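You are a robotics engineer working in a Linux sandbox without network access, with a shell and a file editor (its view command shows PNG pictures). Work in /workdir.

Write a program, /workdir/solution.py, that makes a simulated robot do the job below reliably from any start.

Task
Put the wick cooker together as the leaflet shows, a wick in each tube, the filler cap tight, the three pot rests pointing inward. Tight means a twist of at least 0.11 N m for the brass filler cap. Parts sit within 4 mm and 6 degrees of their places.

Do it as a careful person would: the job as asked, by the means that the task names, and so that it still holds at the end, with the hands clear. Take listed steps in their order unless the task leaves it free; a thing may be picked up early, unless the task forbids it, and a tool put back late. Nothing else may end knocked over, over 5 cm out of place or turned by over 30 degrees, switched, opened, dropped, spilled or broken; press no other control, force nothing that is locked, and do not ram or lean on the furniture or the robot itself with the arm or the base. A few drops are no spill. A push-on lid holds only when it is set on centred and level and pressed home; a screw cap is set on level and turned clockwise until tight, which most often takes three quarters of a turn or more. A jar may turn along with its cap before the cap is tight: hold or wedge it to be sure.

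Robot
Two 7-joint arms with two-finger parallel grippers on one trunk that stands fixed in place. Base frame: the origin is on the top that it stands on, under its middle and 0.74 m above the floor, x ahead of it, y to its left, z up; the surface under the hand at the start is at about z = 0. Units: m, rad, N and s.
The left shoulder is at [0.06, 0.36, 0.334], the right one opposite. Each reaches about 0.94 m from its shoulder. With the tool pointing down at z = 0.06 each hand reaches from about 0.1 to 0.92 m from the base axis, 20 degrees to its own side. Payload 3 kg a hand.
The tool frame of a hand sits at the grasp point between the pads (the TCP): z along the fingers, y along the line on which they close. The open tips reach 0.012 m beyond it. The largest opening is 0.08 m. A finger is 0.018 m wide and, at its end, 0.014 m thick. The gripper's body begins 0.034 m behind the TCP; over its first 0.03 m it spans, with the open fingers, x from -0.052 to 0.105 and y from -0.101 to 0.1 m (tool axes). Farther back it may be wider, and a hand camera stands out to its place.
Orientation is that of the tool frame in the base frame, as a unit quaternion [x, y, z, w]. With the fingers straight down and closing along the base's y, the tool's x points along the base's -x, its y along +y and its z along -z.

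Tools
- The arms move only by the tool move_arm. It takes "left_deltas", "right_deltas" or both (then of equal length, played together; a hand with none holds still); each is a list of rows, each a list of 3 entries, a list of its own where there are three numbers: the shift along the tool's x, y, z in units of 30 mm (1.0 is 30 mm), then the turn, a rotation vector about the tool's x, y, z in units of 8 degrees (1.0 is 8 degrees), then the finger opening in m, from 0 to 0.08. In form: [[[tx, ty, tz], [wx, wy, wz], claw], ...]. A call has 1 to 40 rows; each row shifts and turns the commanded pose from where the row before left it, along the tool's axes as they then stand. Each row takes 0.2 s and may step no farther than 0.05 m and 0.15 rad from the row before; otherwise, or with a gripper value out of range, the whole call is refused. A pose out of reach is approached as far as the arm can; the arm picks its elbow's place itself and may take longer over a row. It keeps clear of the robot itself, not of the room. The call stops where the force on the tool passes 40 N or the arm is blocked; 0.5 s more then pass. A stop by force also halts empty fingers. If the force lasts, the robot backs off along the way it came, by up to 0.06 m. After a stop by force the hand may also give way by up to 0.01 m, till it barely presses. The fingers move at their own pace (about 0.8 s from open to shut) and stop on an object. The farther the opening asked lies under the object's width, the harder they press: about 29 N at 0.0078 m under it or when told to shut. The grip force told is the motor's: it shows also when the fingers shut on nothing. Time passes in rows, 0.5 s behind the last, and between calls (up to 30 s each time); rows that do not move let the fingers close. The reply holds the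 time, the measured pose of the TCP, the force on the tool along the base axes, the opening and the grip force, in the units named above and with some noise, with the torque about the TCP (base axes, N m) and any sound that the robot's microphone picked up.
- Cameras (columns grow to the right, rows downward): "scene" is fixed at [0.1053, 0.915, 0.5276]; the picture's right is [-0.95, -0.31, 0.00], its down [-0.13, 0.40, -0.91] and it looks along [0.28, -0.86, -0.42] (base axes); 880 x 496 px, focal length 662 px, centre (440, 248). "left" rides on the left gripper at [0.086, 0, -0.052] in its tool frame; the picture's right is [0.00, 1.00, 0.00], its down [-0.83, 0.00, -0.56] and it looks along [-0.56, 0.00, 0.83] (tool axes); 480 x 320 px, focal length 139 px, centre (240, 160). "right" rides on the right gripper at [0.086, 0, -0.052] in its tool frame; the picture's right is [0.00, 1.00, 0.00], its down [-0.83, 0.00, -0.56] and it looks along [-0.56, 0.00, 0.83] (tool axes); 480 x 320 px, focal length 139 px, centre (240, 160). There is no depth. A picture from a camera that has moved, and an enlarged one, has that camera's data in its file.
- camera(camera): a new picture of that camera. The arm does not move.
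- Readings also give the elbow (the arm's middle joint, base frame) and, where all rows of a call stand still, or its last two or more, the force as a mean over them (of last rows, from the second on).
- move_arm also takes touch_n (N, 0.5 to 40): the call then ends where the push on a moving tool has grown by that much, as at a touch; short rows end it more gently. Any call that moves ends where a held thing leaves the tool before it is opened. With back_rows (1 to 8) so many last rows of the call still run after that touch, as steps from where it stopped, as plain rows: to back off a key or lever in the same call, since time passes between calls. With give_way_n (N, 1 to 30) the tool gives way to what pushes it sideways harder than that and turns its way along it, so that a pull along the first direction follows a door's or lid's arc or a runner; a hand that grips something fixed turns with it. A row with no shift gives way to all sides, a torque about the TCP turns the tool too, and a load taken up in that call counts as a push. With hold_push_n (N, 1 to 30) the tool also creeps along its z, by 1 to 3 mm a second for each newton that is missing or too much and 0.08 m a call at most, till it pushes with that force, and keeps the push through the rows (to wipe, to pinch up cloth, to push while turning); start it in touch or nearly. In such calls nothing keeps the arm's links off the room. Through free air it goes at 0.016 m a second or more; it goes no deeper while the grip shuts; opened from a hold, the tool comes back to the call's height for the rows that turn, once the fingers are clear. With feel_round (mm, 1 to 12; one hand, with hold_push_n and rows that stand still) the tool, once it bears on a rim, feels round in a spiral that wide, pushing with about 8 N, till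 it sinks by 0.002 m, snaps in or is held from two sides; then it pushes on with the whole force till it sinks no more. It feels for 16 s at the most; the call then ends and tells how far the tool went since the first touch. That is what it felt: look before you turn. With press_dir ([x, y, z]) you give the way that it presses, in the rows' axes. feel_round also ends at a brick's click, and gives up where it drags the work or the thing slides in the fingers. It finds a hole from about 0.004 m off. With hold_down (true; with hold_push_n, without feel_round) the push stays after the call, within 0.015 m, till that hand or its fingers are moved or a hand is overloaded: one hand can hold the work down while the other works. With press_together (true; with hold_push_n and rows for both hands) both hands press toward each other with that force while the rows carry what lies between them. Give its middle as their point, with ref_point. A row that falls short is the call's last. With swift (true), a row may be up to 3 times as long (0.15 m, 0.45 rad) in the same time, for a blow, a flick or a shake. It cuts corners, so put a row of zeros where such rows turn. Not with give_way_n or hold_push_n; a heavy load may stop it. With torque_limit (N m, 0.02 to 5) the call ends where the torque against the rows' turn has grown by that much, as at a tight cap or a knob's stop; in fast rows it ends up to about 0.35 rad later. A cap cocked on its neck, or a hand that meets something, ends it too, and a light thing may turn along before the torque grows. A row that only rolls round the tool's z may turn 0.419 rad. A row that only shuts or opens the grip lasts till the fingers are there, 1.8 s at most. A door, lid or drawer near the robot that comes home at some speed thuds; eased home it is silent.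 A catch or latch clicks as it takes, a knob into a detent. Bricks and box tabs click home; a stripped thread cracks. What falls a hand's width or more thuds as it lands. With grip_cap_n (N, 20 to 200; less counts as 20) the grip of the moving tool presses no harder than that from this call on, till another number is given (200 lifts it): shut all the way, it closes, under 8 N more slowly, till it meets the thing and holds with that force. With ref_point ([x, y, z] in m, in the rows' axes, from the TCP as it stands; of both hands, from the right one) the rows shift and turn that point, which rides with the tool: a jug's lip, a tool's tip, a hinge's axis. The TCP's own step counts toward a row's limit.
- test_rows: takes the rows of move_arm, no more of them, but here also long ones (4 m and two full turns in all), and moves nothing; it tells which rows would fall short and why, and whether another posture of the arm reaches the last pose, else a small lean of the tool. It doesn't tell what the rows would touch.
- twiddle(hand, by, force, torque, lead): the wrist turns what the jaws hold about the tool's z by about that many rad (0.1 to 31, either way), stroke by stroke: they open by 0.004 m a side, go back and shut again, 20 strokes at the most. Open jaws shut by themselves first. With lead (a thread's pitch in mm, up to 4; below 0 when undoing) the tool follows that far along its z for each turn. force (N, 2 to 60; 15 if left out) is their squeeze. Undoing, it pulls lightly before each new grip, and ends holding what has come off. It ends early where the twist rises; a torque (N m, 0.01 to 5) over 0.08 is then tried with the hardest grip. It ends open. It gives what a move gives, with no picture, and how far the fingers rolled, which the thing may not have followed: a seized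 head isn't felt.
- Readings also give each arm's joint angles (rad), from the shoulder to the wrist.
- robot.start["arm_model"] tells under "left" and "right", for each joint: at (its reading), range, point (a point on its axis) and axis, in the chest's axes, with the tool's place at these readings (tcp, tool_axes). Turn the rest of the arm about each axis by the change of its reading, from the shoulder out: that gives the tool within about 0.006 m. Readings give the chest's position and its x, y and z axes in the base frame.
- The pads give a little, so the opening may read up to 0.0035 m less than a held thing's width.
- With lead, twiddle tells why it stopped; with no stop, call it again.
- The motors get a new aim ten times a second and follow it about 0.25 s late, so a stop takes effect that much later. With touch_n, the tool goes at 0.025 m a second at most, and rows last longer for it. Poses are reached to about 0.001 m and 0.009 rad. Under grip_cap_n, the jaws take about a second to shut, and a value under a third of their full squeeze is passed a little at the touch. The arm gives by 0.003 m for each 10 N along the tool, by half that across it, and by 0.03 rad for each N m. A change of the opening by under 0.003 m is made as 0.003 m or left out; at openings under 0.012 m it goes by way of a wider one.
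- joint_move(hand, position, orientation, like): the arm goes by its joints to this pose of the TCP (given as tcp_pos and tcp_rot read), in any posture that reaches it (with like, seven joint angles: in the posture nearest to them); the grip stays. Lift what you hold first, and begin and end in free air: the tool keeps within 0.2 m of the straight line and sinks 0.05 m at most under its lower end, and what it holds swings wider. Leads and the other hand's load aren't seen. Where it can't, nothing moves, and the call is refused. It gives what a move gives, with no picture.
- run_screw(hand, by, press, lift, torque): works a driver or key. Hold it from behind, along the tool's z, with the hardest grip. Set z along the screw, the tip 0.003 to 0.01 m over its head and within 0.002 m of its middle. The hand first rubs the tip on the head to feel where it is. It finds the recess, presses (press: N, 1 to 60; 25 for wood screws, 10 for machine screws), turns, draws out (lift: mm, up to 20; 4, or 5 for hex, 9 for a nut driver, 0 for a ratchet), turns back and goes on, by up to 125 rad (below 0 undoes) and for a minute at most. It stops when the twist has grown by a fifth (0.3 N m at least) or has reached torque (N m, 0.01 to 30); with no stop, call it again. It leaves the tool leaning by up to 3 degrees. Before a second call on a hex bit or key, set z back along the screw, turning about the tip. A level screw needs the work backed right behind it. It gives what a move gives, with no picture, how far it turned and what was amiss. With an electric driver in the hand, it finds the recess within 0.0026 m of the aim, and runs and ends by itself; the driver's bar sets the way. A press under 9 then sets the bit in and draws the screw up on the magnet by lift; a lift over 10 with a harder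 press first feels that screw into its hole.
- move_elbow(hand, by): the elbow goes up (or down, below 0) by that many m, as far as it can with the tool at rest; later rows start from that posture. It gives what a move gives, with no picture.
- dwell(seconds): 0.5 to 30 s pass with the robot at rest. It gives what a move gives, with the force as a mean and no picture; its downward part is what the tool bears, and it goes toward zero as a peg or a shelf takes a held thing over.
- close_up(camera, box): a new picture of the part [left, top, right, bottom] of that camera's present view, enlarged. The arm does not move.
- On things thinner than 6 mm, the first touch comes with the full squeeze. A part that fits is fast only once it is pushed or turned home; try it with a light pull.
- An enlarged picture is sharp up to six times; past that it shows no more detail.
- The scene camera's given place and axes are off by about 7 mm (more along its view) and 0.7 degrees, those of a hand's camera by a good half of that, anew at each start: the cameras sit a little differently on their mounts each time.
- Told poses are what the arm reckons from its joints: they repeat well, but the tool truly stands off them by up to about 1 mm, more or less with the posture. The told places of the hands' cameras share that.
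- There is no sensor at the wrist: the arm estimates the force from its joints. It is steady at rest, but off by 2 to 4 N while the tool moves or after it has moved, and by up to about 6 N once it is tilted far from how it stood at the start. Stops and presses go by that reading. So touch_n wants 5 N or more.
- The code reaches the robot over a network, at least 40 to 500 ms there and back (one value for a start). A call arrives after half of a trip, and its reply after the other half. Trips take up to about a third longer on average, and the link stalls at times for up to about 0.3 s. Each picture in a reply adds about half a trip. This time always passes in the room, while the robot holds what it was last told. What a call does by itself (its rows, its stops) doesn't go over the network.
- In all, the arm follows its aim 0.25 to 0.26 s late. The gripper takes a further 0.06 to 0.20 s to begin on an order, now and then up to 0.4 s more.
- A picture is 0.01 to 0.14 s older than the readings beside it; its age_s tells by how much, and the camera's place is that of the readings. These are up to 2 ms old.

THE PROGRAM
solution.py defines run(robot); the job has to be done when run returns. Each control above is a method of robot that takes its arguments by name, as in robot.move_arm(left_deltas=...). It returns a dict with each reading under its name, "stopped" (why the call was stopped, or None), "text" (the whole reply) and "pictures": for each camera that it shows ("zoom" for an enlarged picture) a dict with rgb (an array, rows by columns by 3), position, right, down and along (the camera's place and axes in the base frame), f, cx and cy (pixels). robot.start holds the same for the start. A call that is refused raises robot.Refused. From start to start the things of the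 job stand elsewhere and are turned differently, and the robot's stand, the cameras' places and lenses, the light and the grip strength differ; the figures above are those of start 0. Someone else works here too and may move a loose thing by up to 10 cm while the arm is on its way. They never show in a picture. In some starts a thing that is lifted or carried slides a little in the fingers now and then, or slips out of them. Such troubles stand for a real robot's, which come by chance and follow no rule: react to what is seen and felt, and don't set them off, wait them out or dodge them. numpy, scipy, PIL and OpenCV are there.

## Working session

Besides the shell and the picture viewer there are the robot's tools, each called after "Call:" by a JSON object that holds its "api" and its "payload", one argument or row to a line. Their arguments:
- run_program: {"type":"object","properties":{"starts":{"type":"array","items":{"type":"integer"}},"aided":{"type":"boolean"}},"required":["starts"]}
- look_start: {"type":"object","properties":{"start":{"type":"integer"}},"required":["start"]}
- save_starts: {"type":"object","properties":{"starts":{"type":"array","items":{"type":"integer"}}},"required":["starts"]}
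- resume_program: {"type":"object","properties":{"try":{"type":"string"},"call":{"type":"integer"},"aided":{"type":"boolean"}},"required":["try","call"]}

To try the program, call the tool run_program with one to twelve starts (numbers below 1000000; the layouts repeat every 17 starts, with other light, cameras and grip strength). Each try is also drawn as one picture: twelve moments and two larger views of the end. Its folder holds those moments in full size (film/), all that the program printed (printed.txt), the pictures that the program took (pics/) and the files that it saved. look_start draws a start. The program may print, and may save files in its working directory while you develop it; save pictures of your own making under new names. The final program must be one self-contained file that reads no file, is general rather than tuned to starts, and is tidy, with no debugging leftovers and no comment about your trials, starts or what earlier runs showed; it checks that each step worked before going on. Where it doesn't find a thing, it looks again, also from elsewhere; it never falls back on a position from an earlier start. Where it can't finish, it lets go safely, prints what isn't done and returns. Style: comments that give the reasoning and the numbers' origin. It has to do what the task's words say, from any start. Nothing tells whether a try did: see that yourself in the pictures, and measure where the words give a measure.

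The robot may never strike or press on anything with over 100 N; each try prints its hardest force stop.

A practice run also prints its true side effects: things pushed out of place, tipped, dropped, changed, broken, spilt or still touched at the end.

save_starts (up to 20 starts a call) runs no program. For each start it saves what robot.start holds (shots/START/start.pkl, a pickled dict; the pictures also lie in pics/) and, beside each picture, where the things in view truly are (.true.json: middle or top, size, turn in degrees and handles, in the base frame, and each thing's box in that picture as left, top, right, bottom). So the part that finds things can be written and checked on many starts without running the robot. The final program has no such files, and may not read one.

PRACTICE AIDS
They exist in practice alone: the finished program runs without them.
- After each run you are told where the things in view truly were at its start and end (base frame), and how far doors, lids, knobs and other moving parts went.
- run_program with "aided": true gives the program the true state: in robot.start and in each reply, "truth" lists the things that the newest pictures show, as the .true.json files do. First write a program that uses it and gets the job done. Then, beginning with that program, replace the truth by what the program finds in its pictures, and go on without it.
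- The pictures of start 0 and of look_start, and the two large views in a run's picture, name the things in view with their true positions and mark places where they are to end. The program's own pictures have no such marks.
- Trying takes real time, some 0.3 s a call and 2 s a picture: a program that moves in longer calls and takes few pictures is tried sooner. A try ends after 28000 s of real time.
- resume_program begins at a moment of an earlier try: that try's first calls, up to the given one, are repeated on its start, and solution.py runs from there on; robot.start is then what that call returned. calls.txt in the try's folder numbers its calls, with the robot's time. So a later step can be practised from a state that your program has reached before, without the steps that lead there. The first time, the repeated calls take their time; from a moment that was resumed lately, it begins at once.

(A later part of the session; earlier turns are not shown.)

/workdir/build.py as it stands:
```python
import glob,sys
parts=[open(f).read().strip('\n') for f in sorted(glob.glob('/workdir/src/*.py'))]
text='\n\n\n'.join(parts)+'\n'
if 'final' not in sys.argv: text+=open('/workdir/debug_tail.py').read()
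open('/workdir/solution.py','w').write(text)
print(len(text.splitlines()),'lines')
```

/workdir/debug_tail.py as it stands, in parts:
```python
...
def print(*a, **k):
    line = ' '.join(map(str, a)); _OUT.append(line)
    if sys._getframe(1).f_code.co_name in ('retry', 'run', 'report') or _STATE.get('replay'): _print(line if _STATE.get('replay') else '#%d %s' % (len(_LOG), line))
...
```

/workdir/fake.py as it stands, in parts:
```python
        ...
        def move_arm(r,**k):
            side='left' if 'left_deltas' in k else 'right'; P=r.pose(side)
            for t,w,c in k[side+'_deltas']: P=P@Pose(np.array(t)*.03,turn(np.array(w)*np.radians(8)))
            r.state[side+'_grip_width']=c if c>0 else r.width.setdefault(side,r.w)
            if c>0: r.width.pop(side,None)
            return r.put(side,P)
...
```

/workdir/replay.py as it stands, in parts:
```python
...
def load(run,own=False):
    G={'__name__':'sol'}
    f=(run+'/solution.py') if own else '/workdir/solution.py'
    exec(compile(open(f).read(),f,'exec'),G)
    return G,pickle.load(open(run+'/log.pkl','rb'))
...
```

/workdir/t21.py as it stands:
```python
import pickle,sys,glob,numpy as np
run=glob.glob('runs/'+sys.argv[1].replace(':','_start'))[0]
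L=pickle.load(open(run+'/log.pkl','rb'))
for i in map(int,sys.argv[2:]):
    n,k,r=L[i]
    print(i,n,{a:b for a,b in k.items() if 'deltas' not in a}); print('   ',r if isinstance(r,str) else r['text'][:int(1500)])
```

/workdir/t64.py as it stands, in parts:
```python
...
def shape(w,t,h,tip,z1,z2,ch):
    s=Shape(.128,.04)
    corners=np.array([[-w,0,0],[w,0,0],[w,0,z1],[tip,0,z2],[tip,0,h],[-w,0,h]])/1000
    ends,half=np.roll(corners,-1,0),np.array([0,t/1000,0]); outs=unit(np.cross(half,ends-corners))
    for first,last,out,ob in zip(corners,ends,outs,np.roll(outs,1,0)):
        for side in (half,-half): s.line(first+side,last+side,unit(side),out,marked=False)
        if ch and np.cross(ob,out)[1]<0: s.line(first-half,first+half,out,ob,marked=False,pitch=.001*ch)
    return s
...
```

```bash
cd /workdir; cp -r src src_bak11; python build.py final; wc -l solution.py; python -m pyflakes solution.py 2>&1 | head; cat dryall.sh; (timeout 200 python fake.py 3 2>&1 | tail -3 | cut -c1-200) & (timeout 200 python fake.py 8 2>&1 | tail -3 | cut -c1-200); wait; tail -5 solution.py
```

```text
2027 lines
2027 solution.py
python3.13: No module named pyflakes
export OMP_NUM_THREADS=1 OPENBLAS_NUM_THREADS=1; (python fake.py 0 1 2 3 4 5 6 7 8 > v/o1.txt 2>&1 & python fake.py 9 10 11 12 13 14 15 16 > v/o2.txt 2>&1; wait); cat v/o1.txt v/o2.txt | grep -v "^twiddle\|^The cooker" | uniq
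The cooker is put together.
8 ca:r24 tw:l2.0 wi:l0 wi:l12 wi:l0 wi:l0 wi:l0 wi:l0 na:r0 wi:r0 sh:l0 sp:l12 re:r0 re:r0 re:l0 calls 282 pics 143 42s
The cooker is put together.
3 ca:r0 tw:l2.0 wi:l0 wi:l12 wi:l0 wi:l0 wi:l0 wi:l0 na:r40 wi:r24 sh:l0 sp:l12 re:r0 re:r0 re:l0 calls 283 pics 143 44s
    for arm in job.arms:
        with suppress(Trouble):
            if arm.load:
                retry(2, job.set_down, arm)
            job.bench.park(arm)
```

Call:
{"api": "run_program", "payload": {
  "starts": [47,48,49,50,51,52]
}}

```text
start 47: the program ran to its end; ended at 836 s after 443 calls; force stops 0; side effects: none; picture: runs/059_start47/film.png
truly, at the start (base frame, m): green fuel tank middle [0.362, 0.018, 0.062], turned -90.0 degrees; cotton wick middle [0.252, -0.152, 0.041], turned -90.0 degrees; cotton wick middle [0.252, -0.2, 0.041], turned -90.0 degrees; cotton wick middle [0.252, -0.248, 0.041], turned -90.0 degrees; cotton wick middle [0.302, -0.152, 0.041], turned -90.0 degrees; cotton wick middle [0.302, -0.2, 0.041], turned -90.0 degrees; cotton wick middle [0.302, -0.248, 0.041], turned -90.0 degrees; narrow burner sleeve middle [0.256, 0.366, 0.051], turned 71.0 degrees; wide burner sleeve middle [0.129, 0.132, 0.043], turned -102.0 degrees; wind shield middle [0.432, 0.228, 0.054], turned -90.0 degrees; flame spreader middle [0.282, -0.334, 0.021], turned -5.0 degrees; iron pot rest middle [0.438, -0.147, 0.072], turned 0.0 degrees; iron pot rest middle [0.439, -0.197, 0.072], turned 0.0 degrees; iron pot rest middle [0.439, -0.247, 0.072], turned 0.0 degrees; brass filler cap middle [0.482, -0.314, 0.016], turned 99.0 degrees; leaflet middle [0.63, 0.012, 0.133], turned -88.0 degrees
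truly, at the end (base frame, m): green fuel tank middle [0.362, 0.018, 0.062], turned -90.0 degrees; cotton wick middle [0.362, -0.02, 0.106], turned -150.0 degrees; cotton wick middle [0.395, 0.038, 0.106], turned -150.0 degrees; cotton wick middle [0.328, 0.037, 0.106], turned -106.0 degrees; cotton wick middle [0.329, -0.001, 0.106], turned -60.0 degrees; cotton wick middle [0.395, 0.0, 0.106], turned 120.0 degrees; cotton wick middle [0.361, 0.056, 0.106], turned 45.0 degrees; narrow burner sleeve middle [0.362, 0.018, 0.116], turned 161.0 degrees; wide burner sleeve middle [0.36, 0.02, 0.116], turned -72.0 degrees; wind shield middle [0.361, 0.019, 0.109], turned -90.0 degrees; flame spreader middle [0.362, 0.018, 0.163], turned -126.0 degrees; iron pot rest middle [0.329, -0.04, 0.127], turned -120.0 degrees; iron pot rest middle [0.428, 0.019, 0.127], turned 0.0 degrees; iron pot rest middle [0.328, 0.076, 0.127], turned 120.0 degrees; brass filler cap middle [0.275, 0.018, 0.074], turned 26.0 degrees
The cooker is put together.

start 48: the program ran to its end; ended at 1173 s after 541 calls; force stops 1, the hardest at 40 N; side effects: none; picture: runs/059_start48/film.png
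truly, at the start (base frame, m): green fuel tank middle [0.341, -0.006, 0.062], turned 177.0 degrees; cotton wick middle [0.252, -0.152, 0.041], turned -90.0 degrees; cotton wick middle [0.252, -0.2, 0.041], turned -90.0 degrees; cotton wick middle [0.252, -0.248, 0.041], turned -90.0 degrees; cotton wick middle [0.302, -0.152, 0.041], turned -90.0 degrees; cotton wick middle [0.302, -0.2, 0.041], turned -90.0 degrees; cotton wick middle [0.302, -0.248, 0.041], turned -90.0 degrees; narrow burner sleeve middle [0.096, 0.218, 0.043], turned 5.0 degrees; wide burner sleeve middle [0.238, 0.209, 0.051], turned 123.0 degrees; wind shield middle [0.432, 0.228, 0.054], turned -90.0 degrees; flame spreader middle [0.357, -0.311, 0.021], turned 17.0 degrees; iron pot rest middle [0.438, -0.147, 0.072], turned 0.0 degrees; iron pot rest middle [0.439, -0.197, 0.072], turned 0.0 degrees; iron pot rest middle [0.439, -0.247, 0.072], turned 0.0 degrees; brass filler cap middle [0.461, -0.339, 0.016], turned -85.0 degrees; leaflet middle [0.634, 0.032, 0.133], turned -90.0 degrees
truly, at the end (base frame, m): green fuel tank middle [0.341, -0.005, 0.062], turned 177.0 degrees; cotton wick middle [0.302, -0.003, 0.106], turned -168.0 degrees; cotton wick middle [0.357, -0.039, 0.106], turned -63.0 degrees; cotton wick middle [0.361, 0.026, 0.106], turned 176.0 degrees; cotton wick middle [0.323, 0.029, 0.106], turned -154.0 degrees; cotton wick middle [0.32, -0.038, 0.106], turned 41.0 degrees; cotton wick middle [0.379, -0.007, 0.106], turned -123.0 degrees; narrow burner sleeve middle [0.34, -0.006, 0.116], turned 50.0 degrees; wide burner sleeve middle [0.339, -0.005, 0.116], turned 135.0 degrees; wind shield middle [0.341, -0.005, 0.109], turned -93.0 degrees; flame spreader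 middle [0.341, -0.005, 0.163], turned -106.0 degrees; iron pot rest middle [0.285, 0.031, 0.127], turned 147.0 degrees; iron pot rest middle [0.337, -0.072, 0.127], turned -93.0 degrees; iron pot rest middle [0.4, 0.024, 0.127], turned 27.0 degrees; brass filler cap middle [0.346, 0.081, 0.074], turned -103.0 degrees
Trying again: the views of the filler cap do not agree.
Trying again: the left arm stopped (stopped in row 23 (left hand): the force on the tool passed its limit at 40 N (the readings are from after the stop); the commanded pose is now the measured one).
Trying again: a part slipped out of the left hand.
Trying again: a part slipped out of the left hand.
Trying again: the tank was not where it had been.
The cooker is put together.

start 49: the program ran to its end; ended at 930 s after 520 calls; force stops 0; side effects: none; picture: runs/059_start49/film.png
truly, at the start (base frame, m): green fuel tank middle [0.362, -0.182, 0.062], turned -90.0 degrees; cotton wick middle [0.252, -0.352, 0.041], turned -90.0 degrees; cotton wick middle [0.252, -0.4, 0.041], turned -90.0 degrees; cotton wick middle [0.252, -0.448, 0.041], turned -90.0 degrees; cotton wick middle [0.302, -0.352, 0.041], turned -90.0 degrees; cotton wick middle [0.302, -0.4, 0.041], turned -90.0 degrees; cotton wick middle [0.302, -0.448, 0.041], turned -90.0 degrees; narrow burner sleeve middle [0.324, 0.197, 0.047], turned 94.0 degrees; wide burner sleeve middle [0.159, 0.152, 0.043], turned 13.0 degrees; wind shield middle [0.432, 0.028, 0.054], turned -90.0 degrees; flame spreader middle [0.342, -0.504, 0.021], turned -90.0 degrees; iron pot rest middle [0.439, -0.347, 0.072], turned 0.0 degrees; iron pot rest middle [0.439, -0.397, 0.072], turned 0.0 degrees; iron pot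 rest middle [0.439, -0.447, 0.072], turned 0.0 degrees; brass filler cap middle [0.262, -0.551, 0.013], turned -86.0 degrees; leaflet middle [0.622, -0.182, 0.133], turned -90.0 degrees
truly, at the end (base frame, m): green fuel tank middle [0.362, -0.181, 0.062], turned -90.0 degrees; cotton wick middle [0.395, -0.162, 0.106], turned -75.0 degrees; cotton wick middle [0.329, -0.2, 0.106], turned -166.0 degrees; narrow burner sleeve middle [0.36, -0.182, 0.116], turned -146.0 degrees; wide burner sleeve middle [0.36, -0.183, 0.116], turned 93.0 degrees; wind shield middle [0.361, -0.181, 0.109], turned -15.0 degrees; flame spreader middle [0.361, -0.182, 0.163], turned 30.0 degrees; iron pot rest middle [0.328, -0.239, 0.127], turned -120.0 degrees; iron pot rest middle [0.429, -0.182, 0.127], turned 0.0 degrees; iron pot rest middle [0.329, -0.123, 0.127], turned 120.0 degrees; brass filler cap middle [0.275, -0.181, 0.074], turned 49.0 degrees
Trying again: the filler cap is not where it was.
Trying again: a part slipped out of the left hand.
Trying again: a part slipped out of the left hand.
The cooker is put together.

start 50: the program ran to its end; ended at 792 s after 451 calls; force stops 0; side effects: none; picture: runs/059_start50/film.png
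truly, at the start (base frame, m): green fuel tank middle [0.359, 0.002, 0.062], turned -75.0 degrees; cotton wick middle [0.252, -0.152, 0.041], turned -90.0 degrees; cotton wick middle [0.252, -0.2, 0.041], turned -90.0 degrees; cotton wick middle [0.252, -0.248, 0.041], turned -90.0 degrees; cotton wick middle [0.302, -0.152, 0.041], turned -90.0 degrees; cotton wick middle [0.302, -0.2, 0.041], turned -90.0 degrees; cotton wick middle [0.302, -0.248, 0.041], turned -90.0 degrees; narrow burner sleeve middle [0.274, 0.188, 0.051], turned -45.0 degrees; wide burner sleeve middle [0.135, 0.126, 0.043], turned 56.0 degrees; wind shield middle [0.401, 0.351, 0.054], turned 91.0 degrees; flame spreader middle [0.421, -0.313, 0.021], turned 123.0 degrees; iron pot rest middle [0.438, -0.147, 0.072], turned 0.0 degrees; iron pot rest middle [0.439, -0.197, 0.072], turned 0.0 degrees; iron pot rest middle [0.439, -0.247, 0.072], turned 0.0 degrees; brass filler cap middle [0.277, -0.335, 0.016], turned 81.0 degrees; leaflet middle [0.622, 0.018, 0.133], turned -90.0 degrees
truly, at the end (base frame, m): green fuel tank middle [0.359, 0.002, 0.062], turned -75.0 degrees; cotton wick middle [0.369, -0.034, 0.106], turned -150.0 degrees; cotton wick middle [0.385, 0.029, 0.106], turned 89.0 degrees; cotton wick middle [0.322, 0.012, 0.106], turned -90.0 degrees; cotton wick middle [0.332, -0.025, 0.106], turned 15.0 degrees; cotton wick middle [0.396, -0.007, 0.106], turned 90.0 degrees; cotton wick middle [0.349, 0.039, 0.106], turned -1.0 degrees; narrow burner sleeve middle [0.359, 0.002, 0.116], turned -61.0 degrees; wide burner sleeve middle [0.358, 0.004, 0.116], turned 55.0 degrees; wind shield middle [0.359, 0.003, 0.109], turned 46.0 degrees; flame spreader middle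 [0.359, 0.002, 0.163], turned -77.0 degrees; iron pot rest middle [0.342, -0.062, 0.127], turned -105.0 degrees; iron pot rest middle [0.423, 0.02, 0.127], turned 15.0 degrees; iron pot rest middle [0.312, 0.049, 0.127], turned 135.0 degrees; brass filler cap middle [0.275, -0.02, 0.074], turned 172.0 degrees
Trying again: a part slipped out of the right hand.
The cooker is put together.

start 51: the program ran to its end; ended at 805 s after 437 calls; force stops 0; side effects: none; picture: runs/059_start51/film.png
truly, at the start (base frame, m): green fuel tank middle [0.362, 0.068, 0.062], turned -90.0 degrees; cotton wick middle [0.252, -0.102, 0.041], turned -90.0 degrees; cotton wick middle [0.252, -0.15, 0.041], turned -90.0 degrees; cotton wick middle [0.252, -0.198, 0.041], turned -90.0 degrees; cotton wick middle [0.302, -0.102, 0.041], turned -90.0 degrees; cotton wick middle [0.302, -0.15, 0.041], turned -90.0 degrees; cotton wick middle [0.302, -0.198, 0.041], turned -90.0 degrees; narrow burner sleeve middle [0.311, 0.404, 0.051], turned -13.0 degrees; wide burner sleeve middle [0.281, 0.271, 0.051], turned 110.0 degrees; wind shield middle [0.432, 0.278, 0.054], turned -90.0 degrees; flame spreader middle [0.257, -0.258, 0.021], turned -87.0 degrees; iron pot rest middle [0.438, -0.097, 0.072], turned 0.0 degrees; iron pot rest middle [0.438, -0.147, 0.072], turned 0.0 degrees; iron pot rest middle [0.438, -0.197, 0.072], turned 0.0 degrees; brass filler cap middle [0.443, -0.26, 0.016], turned 75.0 degrees; leaflet middle [0.627, 0.105, 0.133], turned -90.0 degrees
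truly, at the end (base frame, m): green fuel tank middle [0.362, 0.068, 0.062], turned -90.0 degrees; cotton wick middle [0.361, 0.03, 0.106], turned -135.0 degrees; cotton wick middle [0.394, 0.088, 0.106], turned -75.0 degrees; cotton wick middle [0.329, 0.086, 0.106], turned 105.0 degrees; cotton wick middle [0.328, 0.049, 0.106], turned 60.0 degrees; cotton wick middle [0.395, 0.049, 0.106], turned 119.0 degrees; cotton wick middle [0.362, 0.107, 0.106], turned -15.0 degrees; narrow burner sleeve middle [0.361, 0.068, 0.116], turned 123.0 degrees; wide burner sleeve middle [0.362, 0.07, 0.116], turned -55.0 degrees; wind shield middle [0.363, 0.067, 0.109], turned -105.0 degrees; flame spreader middle [0.361, 0.069, 0.163], turned -12.0 degrees; iron pot rest middle [0.329, 0.01, 0.127], turned -120.0 degrees; iron pot rest middle [0.428, 0.068, 0.127], turned 0.0 degrees; iron pot rest middle [0.328, 0.125, 0.127], turned 120.0 degrees; brass filler cap middle [0.275, 0.068, 0.074], turned -59.0 degrees
The cooker is put together.

start 52: the program ran to its end; ended at 1103 s after 604 calls; force stops 1, the hardest at 994 N; side effects: none; picture: runs/059_start52/film.png
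truly, at the start (base frame, m): green fuel tank middle [0.333, -0.002, 0.062], turned 83.0 degrees; cotton wick middle [0.252, -0.152, 0.041], turned -90.0 degrees; cotton wick middle [0.252, -0.2, 0.041], turned -90.0 degrees; cotton wick middle [0.252, -0.248, 0.041], turned -90.0 degrees; cotton wick middle [0.302, -0.152, 0.041], turned -90.0 degrees; cotton wick middle [0.302, -0.2, 0.041], turned -90.0 degrees; cotton wick middle [0.302, -0.248, 0.041], turned -90.0 degrees; narrow burner sleeve middle [0.258, 0.358, 0.051], turned -170.0 degrees; wide burner sleeve middle [0.094, 0.127, 0.043], turned 57.0 degrees; wind shield middle [0.432, 0.228, 0.054], turned -90.0 degrees; flame spreader middle [0.342, -0.304, 0.021], turned -90.0 degrees; iron pot rest middle [0.438, -0.147, 0.072], turned 0.0 degrees; iron pot rest middle [0.438, -0.197, 0.072], turned 0.0 degrees; iron pot rest middle [0.438, -0.247, 0.072], turned 0.0 degrees; brass filler cap middle [0.407, -0.347, 0.014], turned -88.0 degrees; leaflet middle [0.629, -0.002, 0.133], turned -90.0 degrees
truly, at the end (base frame, m): green fuel tank middle [0.368, -0.043, 0.062], turned 89.0 degrees; cotton wick middle [0.368, -0.005, 0.106], turned -121.0 degrees; cotton wick middle [0.336, -0.062, 0.106], turned -6.0 degrees; cotton wick middle [0.401, -0.024, 0.106], turned 54.0 degrees; cotton wick middle [0.336, -0.024, 0.106], turned 103.0 degrees; cotton wick middle [0.368, -0.081, 0.106], turned -75.0 degrees; narrow burner sleeve middle [0.37, -0.043, 0.116], turned -93.0 degrees; wide burner sleeve middle [0.366, -0.042, 0.116], turned 40.0 degrees; wind shield middle [0.368, -0.044, 0.109], turned -89.0 degrees; flame spreader middle [0.37, -0.043, 0.163], turned 61.0 degrees; iron pot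 rest middle [0.402, 0.014, 0.127], turned 59.0 degrees; iron pot rest middle [0.302, -0.042, 0.127], turned 179.0 degrees; iron pot rest middle [0.401, -0.101, 0.127], turned -61.0 degrees; brass filler cap middle [0.455, -0.044, 0.074], turned -162.0 degrees
Trying again: the filler cap is not where it was.
Trying again: the left arm stopped (stopped in row 1 (left hand): the force on the tool passed its limit at 994 N (the readings are from after the stop); the commanded pose is now the measured one).
Trying again: the wick is not where it was.
Trying again: the tank was not where it had been.
Trying again: the narrow sleeve is not where it was.
Trying again: the wide sleeve did not go into its seat.
Trying again: the wide sleeve did not go into its seat.
Trying again: the wide sleeve needs another grip.
Trying again: the wind shield is not where it was.
Trying again: the flame spreader is not where it was.
Trying again: the pot rest is not where it was.
Trying again: the pot rest is not where it was.
Trying again: the pot rest is not where it was.
The cooker is put together.
```

```bash
cd /workdir; cat runs/059_start52/printed.txt | cut -c1-200; ls runs/059_start52 | head; grep -n -i "stop" runs/059_start52/calls.txt | head -20 | cut -c1-250; sed -n 1,5p runs/059_start52/calls.txt | cut -c1-300; cat pv.py
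```

```text
Trying again: the filler cap is not where it was.
Trying again: the left arm stopped (stopped in row 1 (left hand): the force on the tool passed its limit at 994 N (the readings are from after the stop); the commanded pose is now the measured one).
Trying again: the wick is not where it was.
Trying again: the tank was not where it had been.
Trying again: the narrow sleeve is not where it was.
Trying again: the wide sleeve did not go into its seat.
Trying again: the wide sleeve did not go into its seat.
Trying again: the wide sleeve needs another grip.
Trying again: the wind shield is not where it was.
Trying again: the flame spreader is not where it was.
Trying again: the pot rest is not where it was.
Trying again: the pot rest is not where it was.
Trying again: the pot rest is not where it was.
The cooker is put together.
calls.txt
film
film.png
pics
printed.txt
solution.py
1 0.8 s move_arm
2 1.6 s move_arm
3 3.0 s joint_move
4 3.0 s camera
5 4.4 s joint_move
"""python pv.py RUN:START a b : tile pictures of calls a..b of a final-build run"""
import sys,glob,cv2,numpy as np
run=glob.glob('runs/'+sys.argv[1].replace(':','_start'))[0]; ims=[]
calls=[int(l.split()[0]) for l in open(run+'/calls.txt') if l.split()[3] in('camera','close_up')]
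files=[f for f in sorted(glob.glob(run+'/pics/*.png')) if '/000_' not in f]; assert len(calls)==len(files),(len(calls),len(files))
for n,f in zip(calls,files):
    if int(sys.argv[2])<=n<=int(sys.argv[3]):
        im=cv2.resize(cv2.imread(f)[::-1,::-1],(408,272),interpolation=cv2.INTER_AREA).copy(); cv2.putText(im,'%d %s'%(n,f.split('/')[-1][:3]),(3,14),0,.5,(0,255,255),1); ims.append(im)
ims=ims[:12]
while len(ims)%3: ims.append(ims[0]*0)
cv2.imwrite('v/m.png',np.vstack([np.hstack(ims[j:j+3]) for j in range(0,len(ims),3)]))
```

View /workdir/runs/059_start52/film.png

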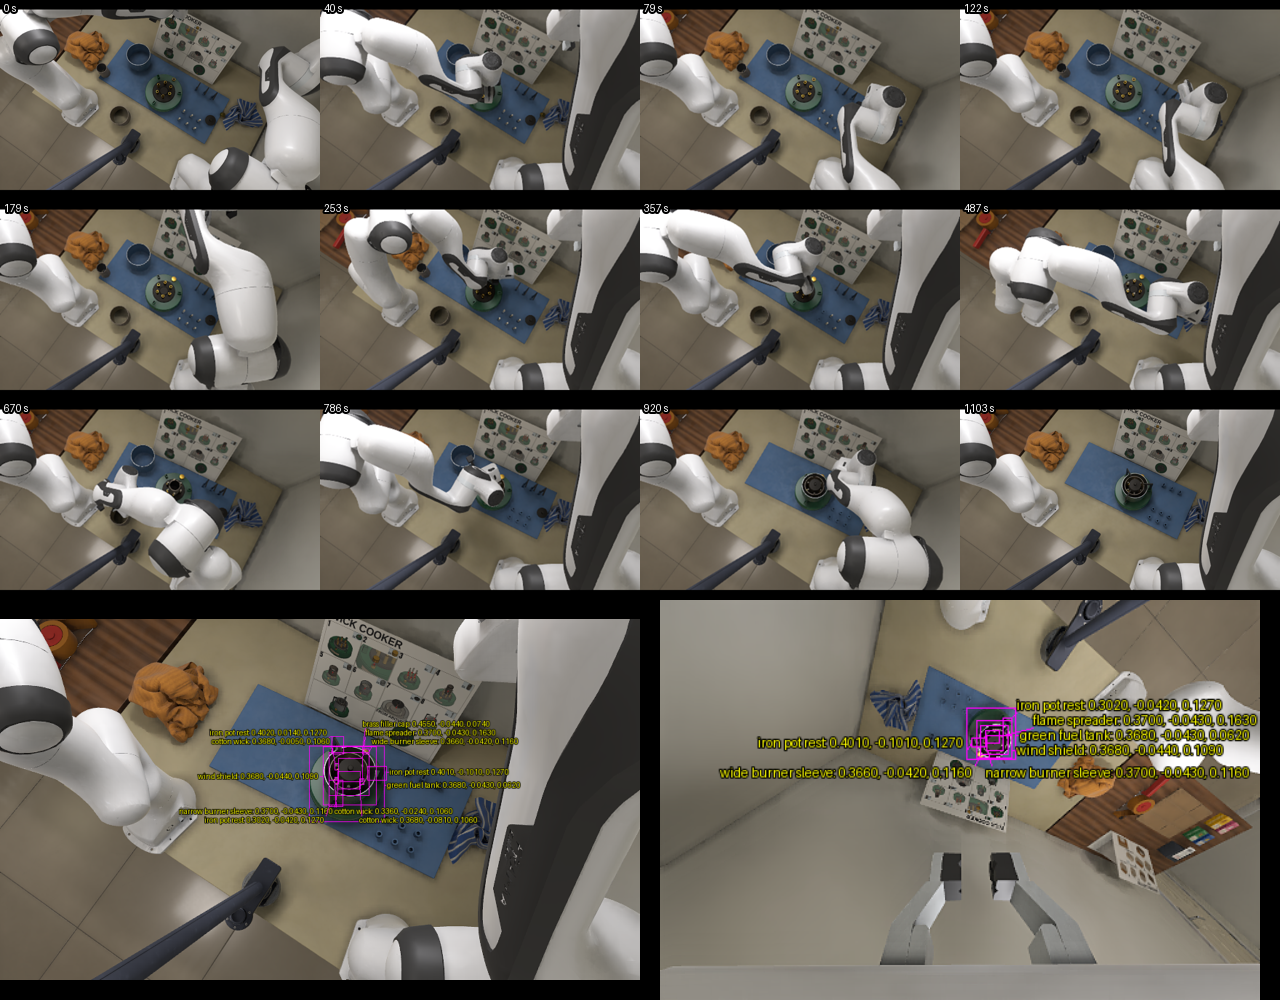

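```bash
cd /workdir; awk '$2>235 && $2<500 {printf "%s:%s:%s  ", $1,$2,substr($4,1,7)}' runs/059_start52/calls.txt; echo; ls runs/059_start52/film; ls runs/059_start52/pics | sed -n 1,8p; cat runs/059_start52/pics/$(ls runs/059_start52/pics | grep json | sed -n 50p)
```

```text
118:239.7:twiddle  119:244.9:move_ar  120:252.7:twiddle  121:257.9:move_ar  122:265.4:twiddle  123:270.3:move_ar  124:283.1:twiddle  125:285.3:move_ar  126:297.1:twiddle  127:299.4:move_ar  128:300.2:move_ar  129:301.4:joint_m  130:301.5:close_u  131:304.8:joint_m  132:304.9:close_u  133:309.5:joint_m  134:309.6:close_u  135:311.5:move_ar  136:313.7:joint_m  137:315.9:move_ar  138:316.0:close_u  139:316.9:move_ar  140:319.5:move_ar  141:319.6:close_u  142:320.9:move_ar  143:322.9:move_ar  144:325.3:move_ar  145:329.1:joint_m  146:329.1:close_u  147:329.3:close_u  148:329.5:close_u  149:329.6:close_u  150:330.5:move_ar  151:334.1:move_ar  152:335.6:move_ar  153:337.8:move_ar  154:337.9:close_u  155:342.1:move_ar  156:343.6:joint_m  157:345.8:move_ar  158:345.9:close_u  159:346.8:move_ar  160:349.4:move_ar  161:349.4:close_u  162:350.8:move_ar  163:353.0:move_ar  164:355.2:move_ar  165:357.1:joint_m  166:357.2:close_u  167:357.4:close_u  168:357.5:close_u  169:357.7:close_u  170:358.6:move_ar  171:363.2:move_ar  172:364.2:move_ar  173:366.4:move_ar  174:366.4:close_u  175:369.4:joint_m  176:369.5:close_u  177:371.5:move_ar  178:373.7:joint_m  179:375.9:move_ar  180:376.0:close_u  181:376.9:move_ar  182:379.5:move_ar  183:379.6:close_u  184:381.0:move_ar  185:383.2:move_ar  186:385.4:move_ar  187:390.2:joint_m  188:390.3:close_u  189:390.4:close_u  190:390.6:close_u  191:390.7:close_u  192:391.6:move_ar  193:396.0:move_ar  194:397.5:move_ar  195:399.7:move_ar  196:399.8:close_u  197:403.2:joint_m  198:403.3:close_u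  199:405.2:move_ar  200:407.8:joint_m  201:410.0:move_ar  202:410.1:close_u  203:411.1:move_ar  204:413.6:move_ar  205:413.7:close_u  206:415.1:move_ar  207:417.1:move_ar  208:419.1:move_ar  209:423.7:joint_m  210:426.4:joint_m  211:426.5:close_u  212:426.6:close_u  213:426.9:close_u  214:427.1:close_u  215:428.2:move_ar  216:432.6:move_ar  217:433.6:move_ar  218:435.8:move_ar  219:435.9:close_u  220:439.0:joint_m  221:439.1:close_u  222:441.1:move_ar  223:443.2:joint_m  224:445.4:move_ar  225:445.5:close_u  226:446.5:move_ar  227:448.9:move_ar  228:449.0:close_u  229:450.3:move_ar  230:451.3:move_ar  231:453.1:move_ar  232:453.9:move_ar  233:456.6:joint_m  234:458.5:joint_m  235:460.4:joint_m  236:462.1:joint_m  237:462.2:close_u  238:464.2:joint_m  239:464.3:close_u  240:466.2:joint_m  241:468.0:joint_m  242:468.1:close_u  243:471.4:joint_m  244:473.5:joint_m  245:476.2:joint_m  246:478.2:joint_m  247:478.3:close_u  248:481.4:joint_m  249:481.5:close_u  250:484.8:joint_m  251:484.9:close_u  252:486.7:joint_m  253:486.8:close_u  254:490.8:joint_m  255:490.9:close_u  256:492.2:move_ar  257:494.4:joint_m  258:496.6:move_ar  259:496.7:close_u  260:497.7:move_ar  
00_0s.png
01_40s.png
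02_79s.png
03_122s.png
04_179s.png
05_253s.png
06_357s.png
07_487s.png
08_670s.png
09_786s.png
10_920s.png
11_1103s.png
000_left.json
000_left.png
000_right.json
000_right.png
000_scene.json
000_scene.png
004_right.json
004_right.png
{"position": [0.2824, 0.0215, 0.246], "right": [0.1159, 0.9933, 0.0007], "down": [0.8226, -0.0964, 0.5604], "along": [0.5567, -0.0644, -0.8282], "f": 754.9, "cx": 256.3, "cy": 211.5, "age_s": 0.132}
```

```bash
cd /workdir; python pv.py 059:52 202 255; python - <<'E'
import cv2,numpy as np
a=[cv2.imread('runs/059_start52/film/'+n) for n in ('06_357s.png','07_487s.png')]
print(a[0].shape); cv2.imwrite('v/n.png',np.vstack(a))
E
```

```text
(400, 640, 3)
```

View /workdir/v/m.png

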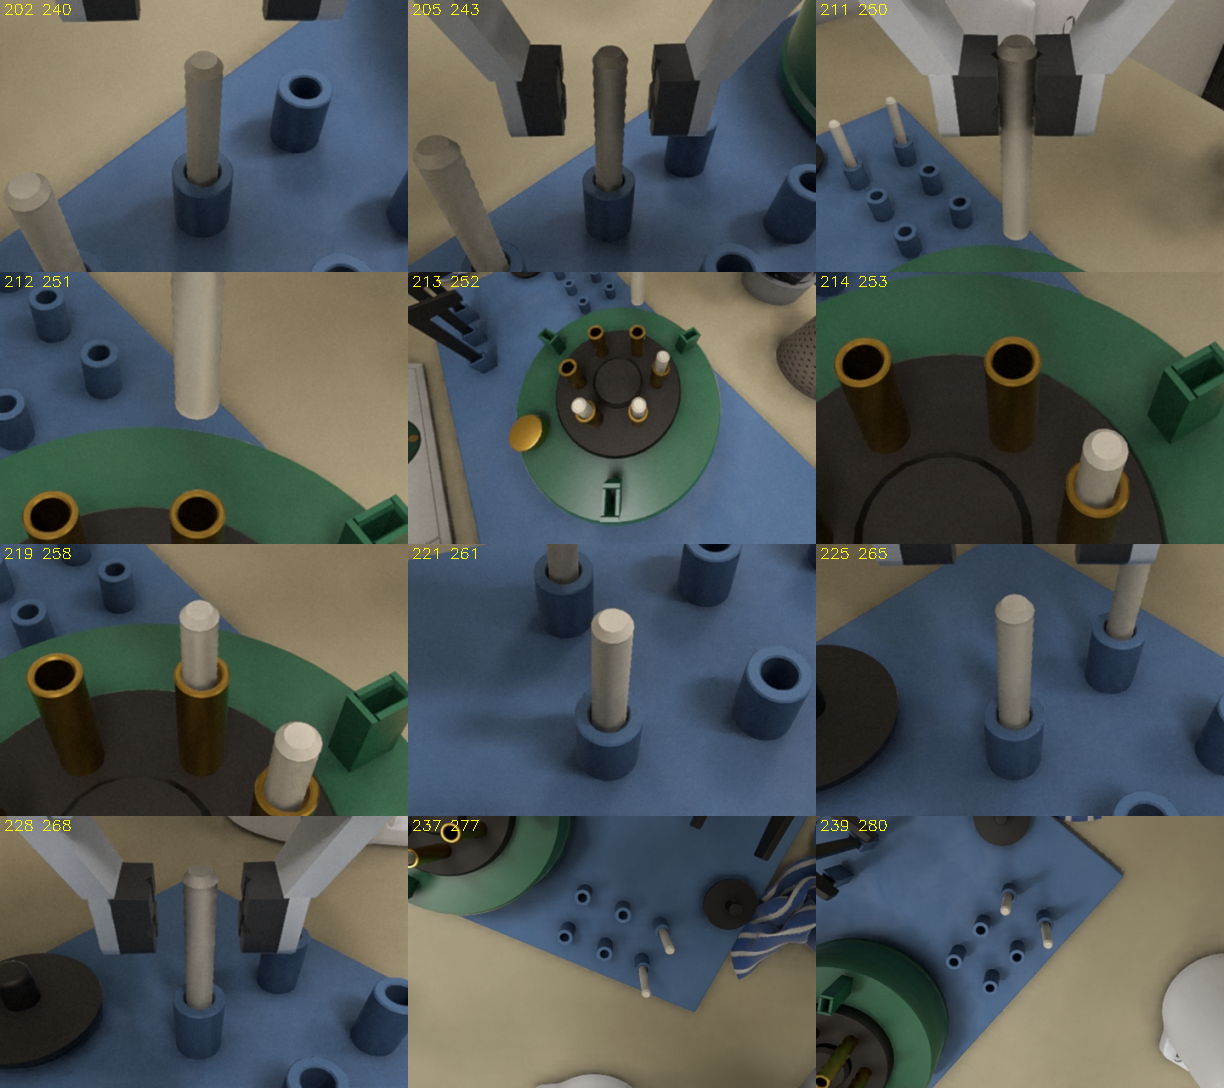

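View /workdir/v/n.png

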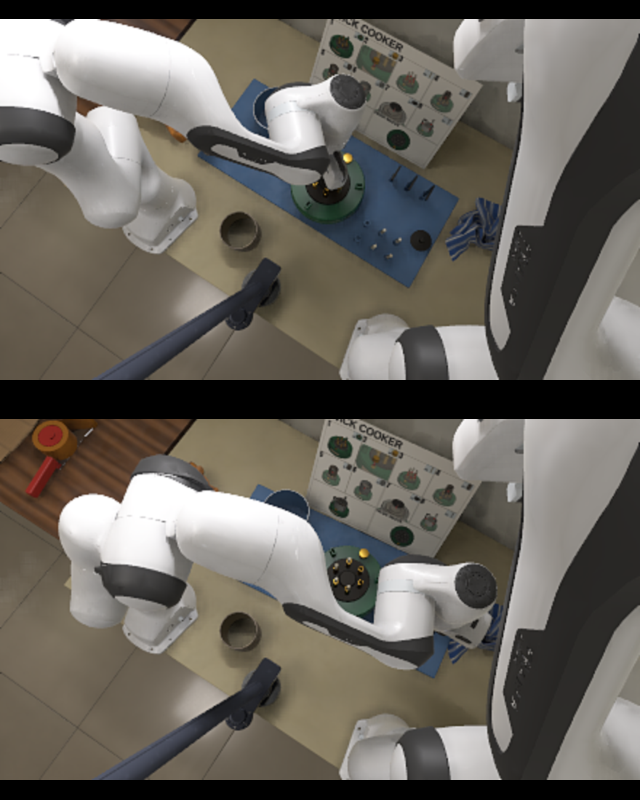

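```bash
cd /workdir; cat > t85.py <<'E'
import sys,glob,json,cv2,numpy as np
np.set_printoptions(precision=3,suppress=True)
run='runs/059_start52'
def pt(n,u,v,z):  # u,v in the tile's (408x272, turned) pixels
    j=json.load(open(glob.glob(run+'/pics/%s_*.json'%n)[0])); im=cv2.imread(glob.glob(run+'/pics/%s_*.png'%n)[0]); H,W=im.shape[:2]
    u,v=W-u*W/408,H-v*H/272
    d=np.array(j['along'])+(u-j['cx'])/j['f']*np.array(j['right'])+(v-j['cy'])/j['f']*np.array(j['down']); p=np.array(j['position'])
    return p+d*(z-p[2])/d[2]
print('after, 277:')
for name,u,v,z in [('holder',583-408,897-816,.033),('holder',623-408,915-816,.033),('holder',566-408,937-816,.033),('holder',604-408,952-816,.033),('wick top',672-408,950-816,.073),('wick top',647-408,993-816,.073),('spreader',730-408,905-816,.018),('corner',695-408,1011-816,.008)]: print(name,pt('277',u,v,z))
print('before 265/268'); print('wick top',pt('265',1014-816,605-544,.073),pt('268',200,878-816,.073))
E
python t85.py; grep -n "stopped\|force" runs/054_start43/printed.txt | cut -c1-200; cat runs/059_start48/printed.txt | cut -c1-100; python - <<'E'
import json,glob
for n in ('265','268'):
    print(json.load(open(glob.glob('/workdir/runs/059_start52/pics/%s_*.json'%n)[0])))
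E
```

```text
after, 277:
holder [ 0.336 -0.186  0.033]
holder [ 0.34  -0.234  0.033]
holder [ 0.286 -0.192  0.033]
holder [ 0.291 -0.237  0.033]
wick top [ 0.346 -0.285  0.073]
wick top [ 0.294 -0.288  0.073]
spreader [ 0.408 -0.337  0.018]
corner [ 0.266 -0.385  0.008]
before 265/268
wick top [ 0.298 -0.252  0.073] [ 0.299 -0.251  0.073]
3:#377 Trying again: the left arm stopped (stopped in row 1 (left hand): the force on the tool passed its limit at 40 N (the readings are from after the stop); the commanded pose is now the measured o
Trying again: the views of the filler cap do not agree.
Trying again: the left arm stopped (stopped in row 23 (left hand): the force on the tool passed its 
Trying again: a part slipped out of the left hand.
Trying again: a part slipped out of the left hand.
Trying again: the tank was not where it had been.
The cooker is put together.
{'position': [0.3632, -0.1882, 0.1527], 'right': [0.7068, -0.7074, -0.0034], 'down': [-0.5816, -0.5838, 0.5665], 'along': [-0.4028, -0.3985, -0.824], 'f': 601.9, 'cx': 253.0, 'cy': 95.1, 'age_s': 0.141}
{'position': [0.3635, -0.1887, 0.1185], 'right': [0.707, -0.7072, -0.0038], 'down': [-0.5812, -0.5841, 0.5665], 'along': [-0.4029, -0.3984, -0.824], 'f': 420.2, 'cx': 252.1, 'cy': 18.1, 'age_s': 0.137}
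```

```bash
cd /workdir; python lg2.py 054:43 370 381 | cut -c1-230; python t21.py 054:43 375 | cut -c1-900 | head -30; awk '$2>150 && $2<420 {printf "%s:%s:%s  ", $1,$2,substr($4,1,7)}' runs/059_start48/calls.txt
```

```text
370 close_up []
371 move_ l 1 {} [ 0.302  -0.1522  0.1011] z [-0.001  0.002 -1.   ] F [-1.3, 0.9, -0.7] w 0.0241 
372 move_ l 10 {'touch_n': 6.0} [ 0.3021 -0.1524  0.0662] z [-0.001  0.002 -1.   ] F [-1.6, 0.1, 0.0] w 0.0241 
373 close_up []
374 move_ l 1 {} [ 0.3021 -0.1529  0.067 ] z [-0.001  0.002 -1.   ] F [-2.4, 1.0, 1.5] w 0.0082 stopped in row 1 (left hand): the force on the tool passed i
375 move_ l 1 {} [ 0.3022 -0.153   0.067 ] z [-0.001  0.002 -1.   ] F [-2.3, 1.0, 1.1] w 0.0241 
376 move_ l 6 {} [ 0.3017 -0.1529  0.1018] z [-0.001  0.002 -1.   ] F [-1.9, -0.1, -1.6] w 0.0241 
377 move_ l 4 {} [ 0.3024 -0.1533  0.1299] z [-0.001  0.002 -1.   ] F [-1.1, 0.8, -2.0] w 0.0241 
378 joint l 0 {} [ 0.4653 -0.0693  0.5059] z [-0.002  0.001 -1.   ] F [-1.2, 1.8, -1.7] w 0.0241 
379 joint l 0 {} [0.323  0.2168 0.804 ] z [ 0.001  0.004 -1.   ] F [-0.3, -0.6, -0.5] w 0.0241 
380 joint r 0 {} [ 0.4287 -0.0264  0.224 ] z [-0.503 -0.501 -0.704] F [-0.5, -0.9, 0.6] w 0.0399 
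381 close_up []
375 move_arm {}
    time_s: 1447.4
left_tcp_pos: [0.3022, -0.153, 0.067]
left_tcp_rot: [0.923, 0.384, 0.0, -0.001]
left_contact_force: [-2.3, 1.0, 1.1]
left_mean force: [-2.41, 0.98, 1.05]
left_ft_torque: [0.03, -0.04, -0.04]
left_grip_width: 0.0241
left_gripper_force: 0.1
left_joint angles: [1.082, 0.499, 0.044, 2.143, -0.045, 0.501, -1.192]
left_elbow: [0.162, 0.1612, 0.5719]
right_tcp_pos: [0.3233, -0.2161, 0.8039]
right_tcp_rot: [-0.246, 0.969, -0.002, 0.0]
right_contact_force: [-0.5, 0.7, 1.7]
right_mean force: [-0.52, 0.75, 1.65]
right_ft_torque: [-0.19, -0.13, -0.1]
right_grip_width: 0.0399
right_gripper_force: 0.1
right_joint angles: [0.569, -0.136, -0.049, 0.803, -0.016, 2.473, 0.01]
right_elbow: [0.0951, -0.3421, 0.658]
left joints allow a turn about the tool's z of: [3.142, -3.84]
chest position: [-0.0001, -0.0, 0.3339]
chest axes: [[1.0, 0.0, 0.0], [0.0, 1.0, 0.0], [0.0, 0.0, 1.0]]
stops so far: 1, the hardest at 40 N
69:152.5:move_ar  70:152.9:close_u  71:155.7:move_ar  72:158.3:move_ar  73:159.8:joint_m  74:165.5:move_ar  75:165.9:close_u  76:169.3:move_ar  77:171.8:move_ar  78:174.1:joint_m  79:179.8:move_ar  80:180.3:close_u  81:185.8:move_ar  82:187.2:joint_m  83:187.6:close_u  84:190.3:move_ar  85:191.8:joint_m  86:197.5:move_ar  87:197.9:close_u  88:201.0:move_ar  89:203.5:move_ar  90:205.2:joint_m  91:211.1:move_ar  92:211.5:close_u  93:213.9:move_ar  94:216.5:move_ar  95:216.9:close_u  96:219.6:move_ar  97:221.9:move_ar  98:224.8:move_ar  99:227.5:joint_m  100:230.5:move_ar  101:230.8:close_u  102:231.4:camera  103:232.0:close_u  104:233.6:move_ar  105:236.5:move_ar  106:236.9:close_u  107:237.5:camera  108:238.1:close_u  109:240.2:move_ar  110:242.8:move_ar  111:244.2:move_ar  112:246.4:move_ar  113:246.8:close_u  114:248.3:move_ar  115:250.7:joint_m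  116:253.1:joint_m  117:254.8:move_ar  118:257.0:joint_m  119:259.1:joint_m  120:261.2:joint_m  121:263.1:move_ar  122:263.5:close_u  123:264.9:move_ar  124:267.6:move_ar  125:268.7:move_ar  126:276.5:twiddle  127:281.8:move_ar  128:289.8:twiddle  129:295.4:move_ar  130:303.2:twiddle  131:308.7:move_ar  132:316.8:twiddle  133:322.3:move_ar  134:330.4:twiddle  135:335.7:move_ar  136:343.8:twiddle  137:349.2:move_ar  138:350.5:move_ar  139:352.4:move_ar  140:354.0:joint_m  141:355.8:move_ar  142:356.2:close_u  143:357.7:move_ar  144:360.3:move_ar  145:361.5:move_ar  146:376.7:twiddle  147:380.6:move_ar  148:392.8:twiddle  149:395.3:move_ar  150:396.5:move_ar  151:398.1:joint_m  152:398.5:close_u  153:402.2:joint_m  154:402.5:close_u  155:407.1:joint_m  156:407.6:close_u  157:409.9:move_ar  158:412.5:joint_m  159:415.0:move_ar  160:415.4:close_u  161:416.8:move_ar  162:419.8:move_ar  
```

```bash
cd /workdir; cat > solution.py <<'E'
def run(robot):
    print(robot.start['text'][:1500])
    for t in robot.start.get('truth') or []: print(t['name'], t['centre'], t['yaw'])
E
```

```text
(no output)
```

Call:
{"api": "resume_program", "payload": {
  "try": "059_start52",
  "call": 229,
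  "aided": true
}}

```text
start 52: the program ran to its end; ended at 450 s after 0 calls; force stops 1, the hardest at 994 N; side effects: none; picture: runs/060_start52/film.png
truly, at the start (base frame, m): green fuel tank middle [0.333, -0.002, 0.062], turned 83.0 degrees; cotton wick middle [0.252, -0.152, 0.041], turned -90.0 degrees; cotton wick middle [0.252, -0.2, 0.041], turned -90.0 degrees; cotton wick middle [0.252, -0.248, 0.041], turned -90.0 degrees; cotton wick middle [0.302, -0.152, 0.041], turned -90.0 degrees; cotton wick middle [0.302, -0.2, 0.041], turned -90.0 degrees; cotton wick middle [0.302, -0.248, 0.041], turned -90.0 degrees; narrow burner sleeve middle [0.258, 0.358, 0.051], turned -170.0 degrees; wide burner sleeve middle [0.094, 0.127, 0.043], turned 57.0 degrees; wind shield middle [0.432, 0.228, 0.054], turned -90.0 degrees; flame spreader middle [0.342, -0.304, 0.021], turned -90.0 degrees; iron pot rest middle [0.438, -0.147, 0.072], turned 0.0 degrees; iron pot rest middle [0.438, -0.197, 0.072], turned 0.0 degrees; iron pot rest middle [0.438, -0.247, 0.072], turned 0.0 degrees; brass filler cap middle [0.407, -0.347, 0.014], turned -88.0 degrees; leaflet middle [0.629, -0.002, 0.133], turned -90.0 degrees
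truly, at the end (base frame, m): green fuel tank middle [0.369, -0.043, 0.062], turned 90.0 degrees; cotton wick middle [0.336, -0.062, 0.106], turned -6.0 degrees; cotton wick middle [0.401, -0.025, 0.106], turned 54.0 degrees; narrow burner sleeve middle [0.255, 0.346, 0.049], turned -168.0 degrees; wide burner sleeve middle [0.094, 0.127, 0.043], turned 57.0 degrees; wind shield middle [0.438, 0.203, 0.054], turned -88.0 degrees; flame spreader middle [0.414, -0.34, 0.022], turned -76.0 degrees; iron pot rest middle [0.478, -0.175, 0.072], turned 5.0 degrees; iron pot rest middle [0.483, -0.224, 0.072], turned 5.0 degrees; iron pot rest middle [0.487, -0.274, 0.072], turned 5.0 degrees; brass filler cap middle [0.456, -0.044, 0.074], turned -162.0 degrees; blue work board middle [0.388, -0.016, 0.018], turned -85.0 degrees; blue napkin middle [0.46, -0.439, 0.017], its own corners [[0.335, -0.415, 0.001], [0.449, -0.383, 0.001], [0.538, -0.381, 0.001], [0.454, -0.553, 0.001]], 26% lying open; leaflet middle [0.637, -0.001, 0.133], turned -85.0 degrees
time_s: 450.3
left_tcp_pos: [0.2964, -0.2469, 0.0868]
left_tcp_rot: [0.925, 0.379, -0.003, -0.013]
left_contact_force: [-0.1, 0.0, -0.6]
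left_mean force: [0.16, 0.55, 1.76]
left_ft_torque: [-0.07, 0.0, 0.13]
left_grip_width: 0.0
left_gripper_force: 0.0
left_joint angles: [1.204, 0.651, -0.007, 1.785, 0.017, 0.731, -1.178]
left_elbow: [0.1529, 0.12, 0.535]
right_tcp_pos: [0.3232, -0.2168, 0.8038]
right_tcp_rot: [-0.248, 0.969, 0.001, -0.001]
right_contact_force: [1.6, 1.4, 0.3]
right_mean force: [0.66, -0.51, 0.74]
right_ft_torque: [-0.14, 0.25, 0.08]
right_grip_width: 0.0399
right_gripper_force: 0.1
right_joint angles: [0.536, -0.133, -0.031, 0.799, -0.002, 2.478, 0.003]
right_elbow: [0.095, -0.3421, 0.6581]
left joints allow a turn about the tool's z of: [2.967, -3.665]
chest position: [-0.0, 0.0002, 0.3341]
chest axes: [[1.0, 0.0, 0.0], [0.0, 1.0, 0.0], [0.0, 0.0, 1.0]]
stops so far: 1, the hardest at 994 N
stopped in row 1 (left hand): the force on the tool passed its limit at 994 N (the readings are from after the stop); the commanded pose is now the measured one
green fuel tank [0.369, -0.043, 0.062] 90.0
cotton wick [0.368, -0.005, 0.106] -121.0
cotton wick [0.336, -0.062, 0.106] -6.0
cotton wick [0.302, -0.29, 0.042] -91.0
cotton wick [0.401, -0.024, 0.106] 54.0
cotton wick [0.337, -0.024, 0.106] 104.0
cotton wick [0.352, -0.286, 0.042] -102.0
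narrow burner sleeve [0.255, 0.346, 0.049] -168.0
wide burner sleeve [0.094, 0.127, 0.043] 57.0
wind shield [0.438, 0.203, 0.054] -88.0
flame spreader [0.414, -0.34, 0.022] -76.0
iron pot rest [0.478, -0.175, 0.072] 5.0
iron pot rest [0.483, -0.224, 0.072] 5.0
iron pot rest [0.487, -0.274, 0.072] 5.0
brass filler cap [0.456, -0.044, 0.074] -162.0
blue work board [0.388, -0.016, 0.018] -85.0
```

```bash
cd /workdir; cat > x90.py <<'E'
import numpy as np, time
from scipy.spatial.transform import Rotation as Ro
MODE, N = 'plain', 260
def run(robot):
    rng=np.random.default_rng(1); Z=[0,0,0]
    r=robot.start; t0=time.time()
    r=robot.move_arm(left_deltas=[[Z,Z,0.]]); print('first',r['stopped'],r['left_grip_width'],r['left_gripper_force'],r['time_s'],r['left_tcp_pos'])
    if r['stopped']: return
    off=np.zeros(3); n=0
    while n<N:
        rows=[]
        for k in range(13):
            new=rng.uniform(-1,1,3)*[.001,.0008,.0005]
            rows+=[[Z,Z,.024],[((new-off)/.03).tolist(),Z,.024],[Z,Z,0.]]; off=new
        r=robot.move_arm(left_deltas=rows); n+=13
        print(n,r['time_s'],r['stopped'] and r['stopped'][:100],r['left_grip_width'],r['left_gripper_force'],r['left_tcp_pos'],r['left_contact_force'])
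        if r['left_grip_width']<.007 : break
E
cp x90.py solution.py
```

```text
(no output)
```

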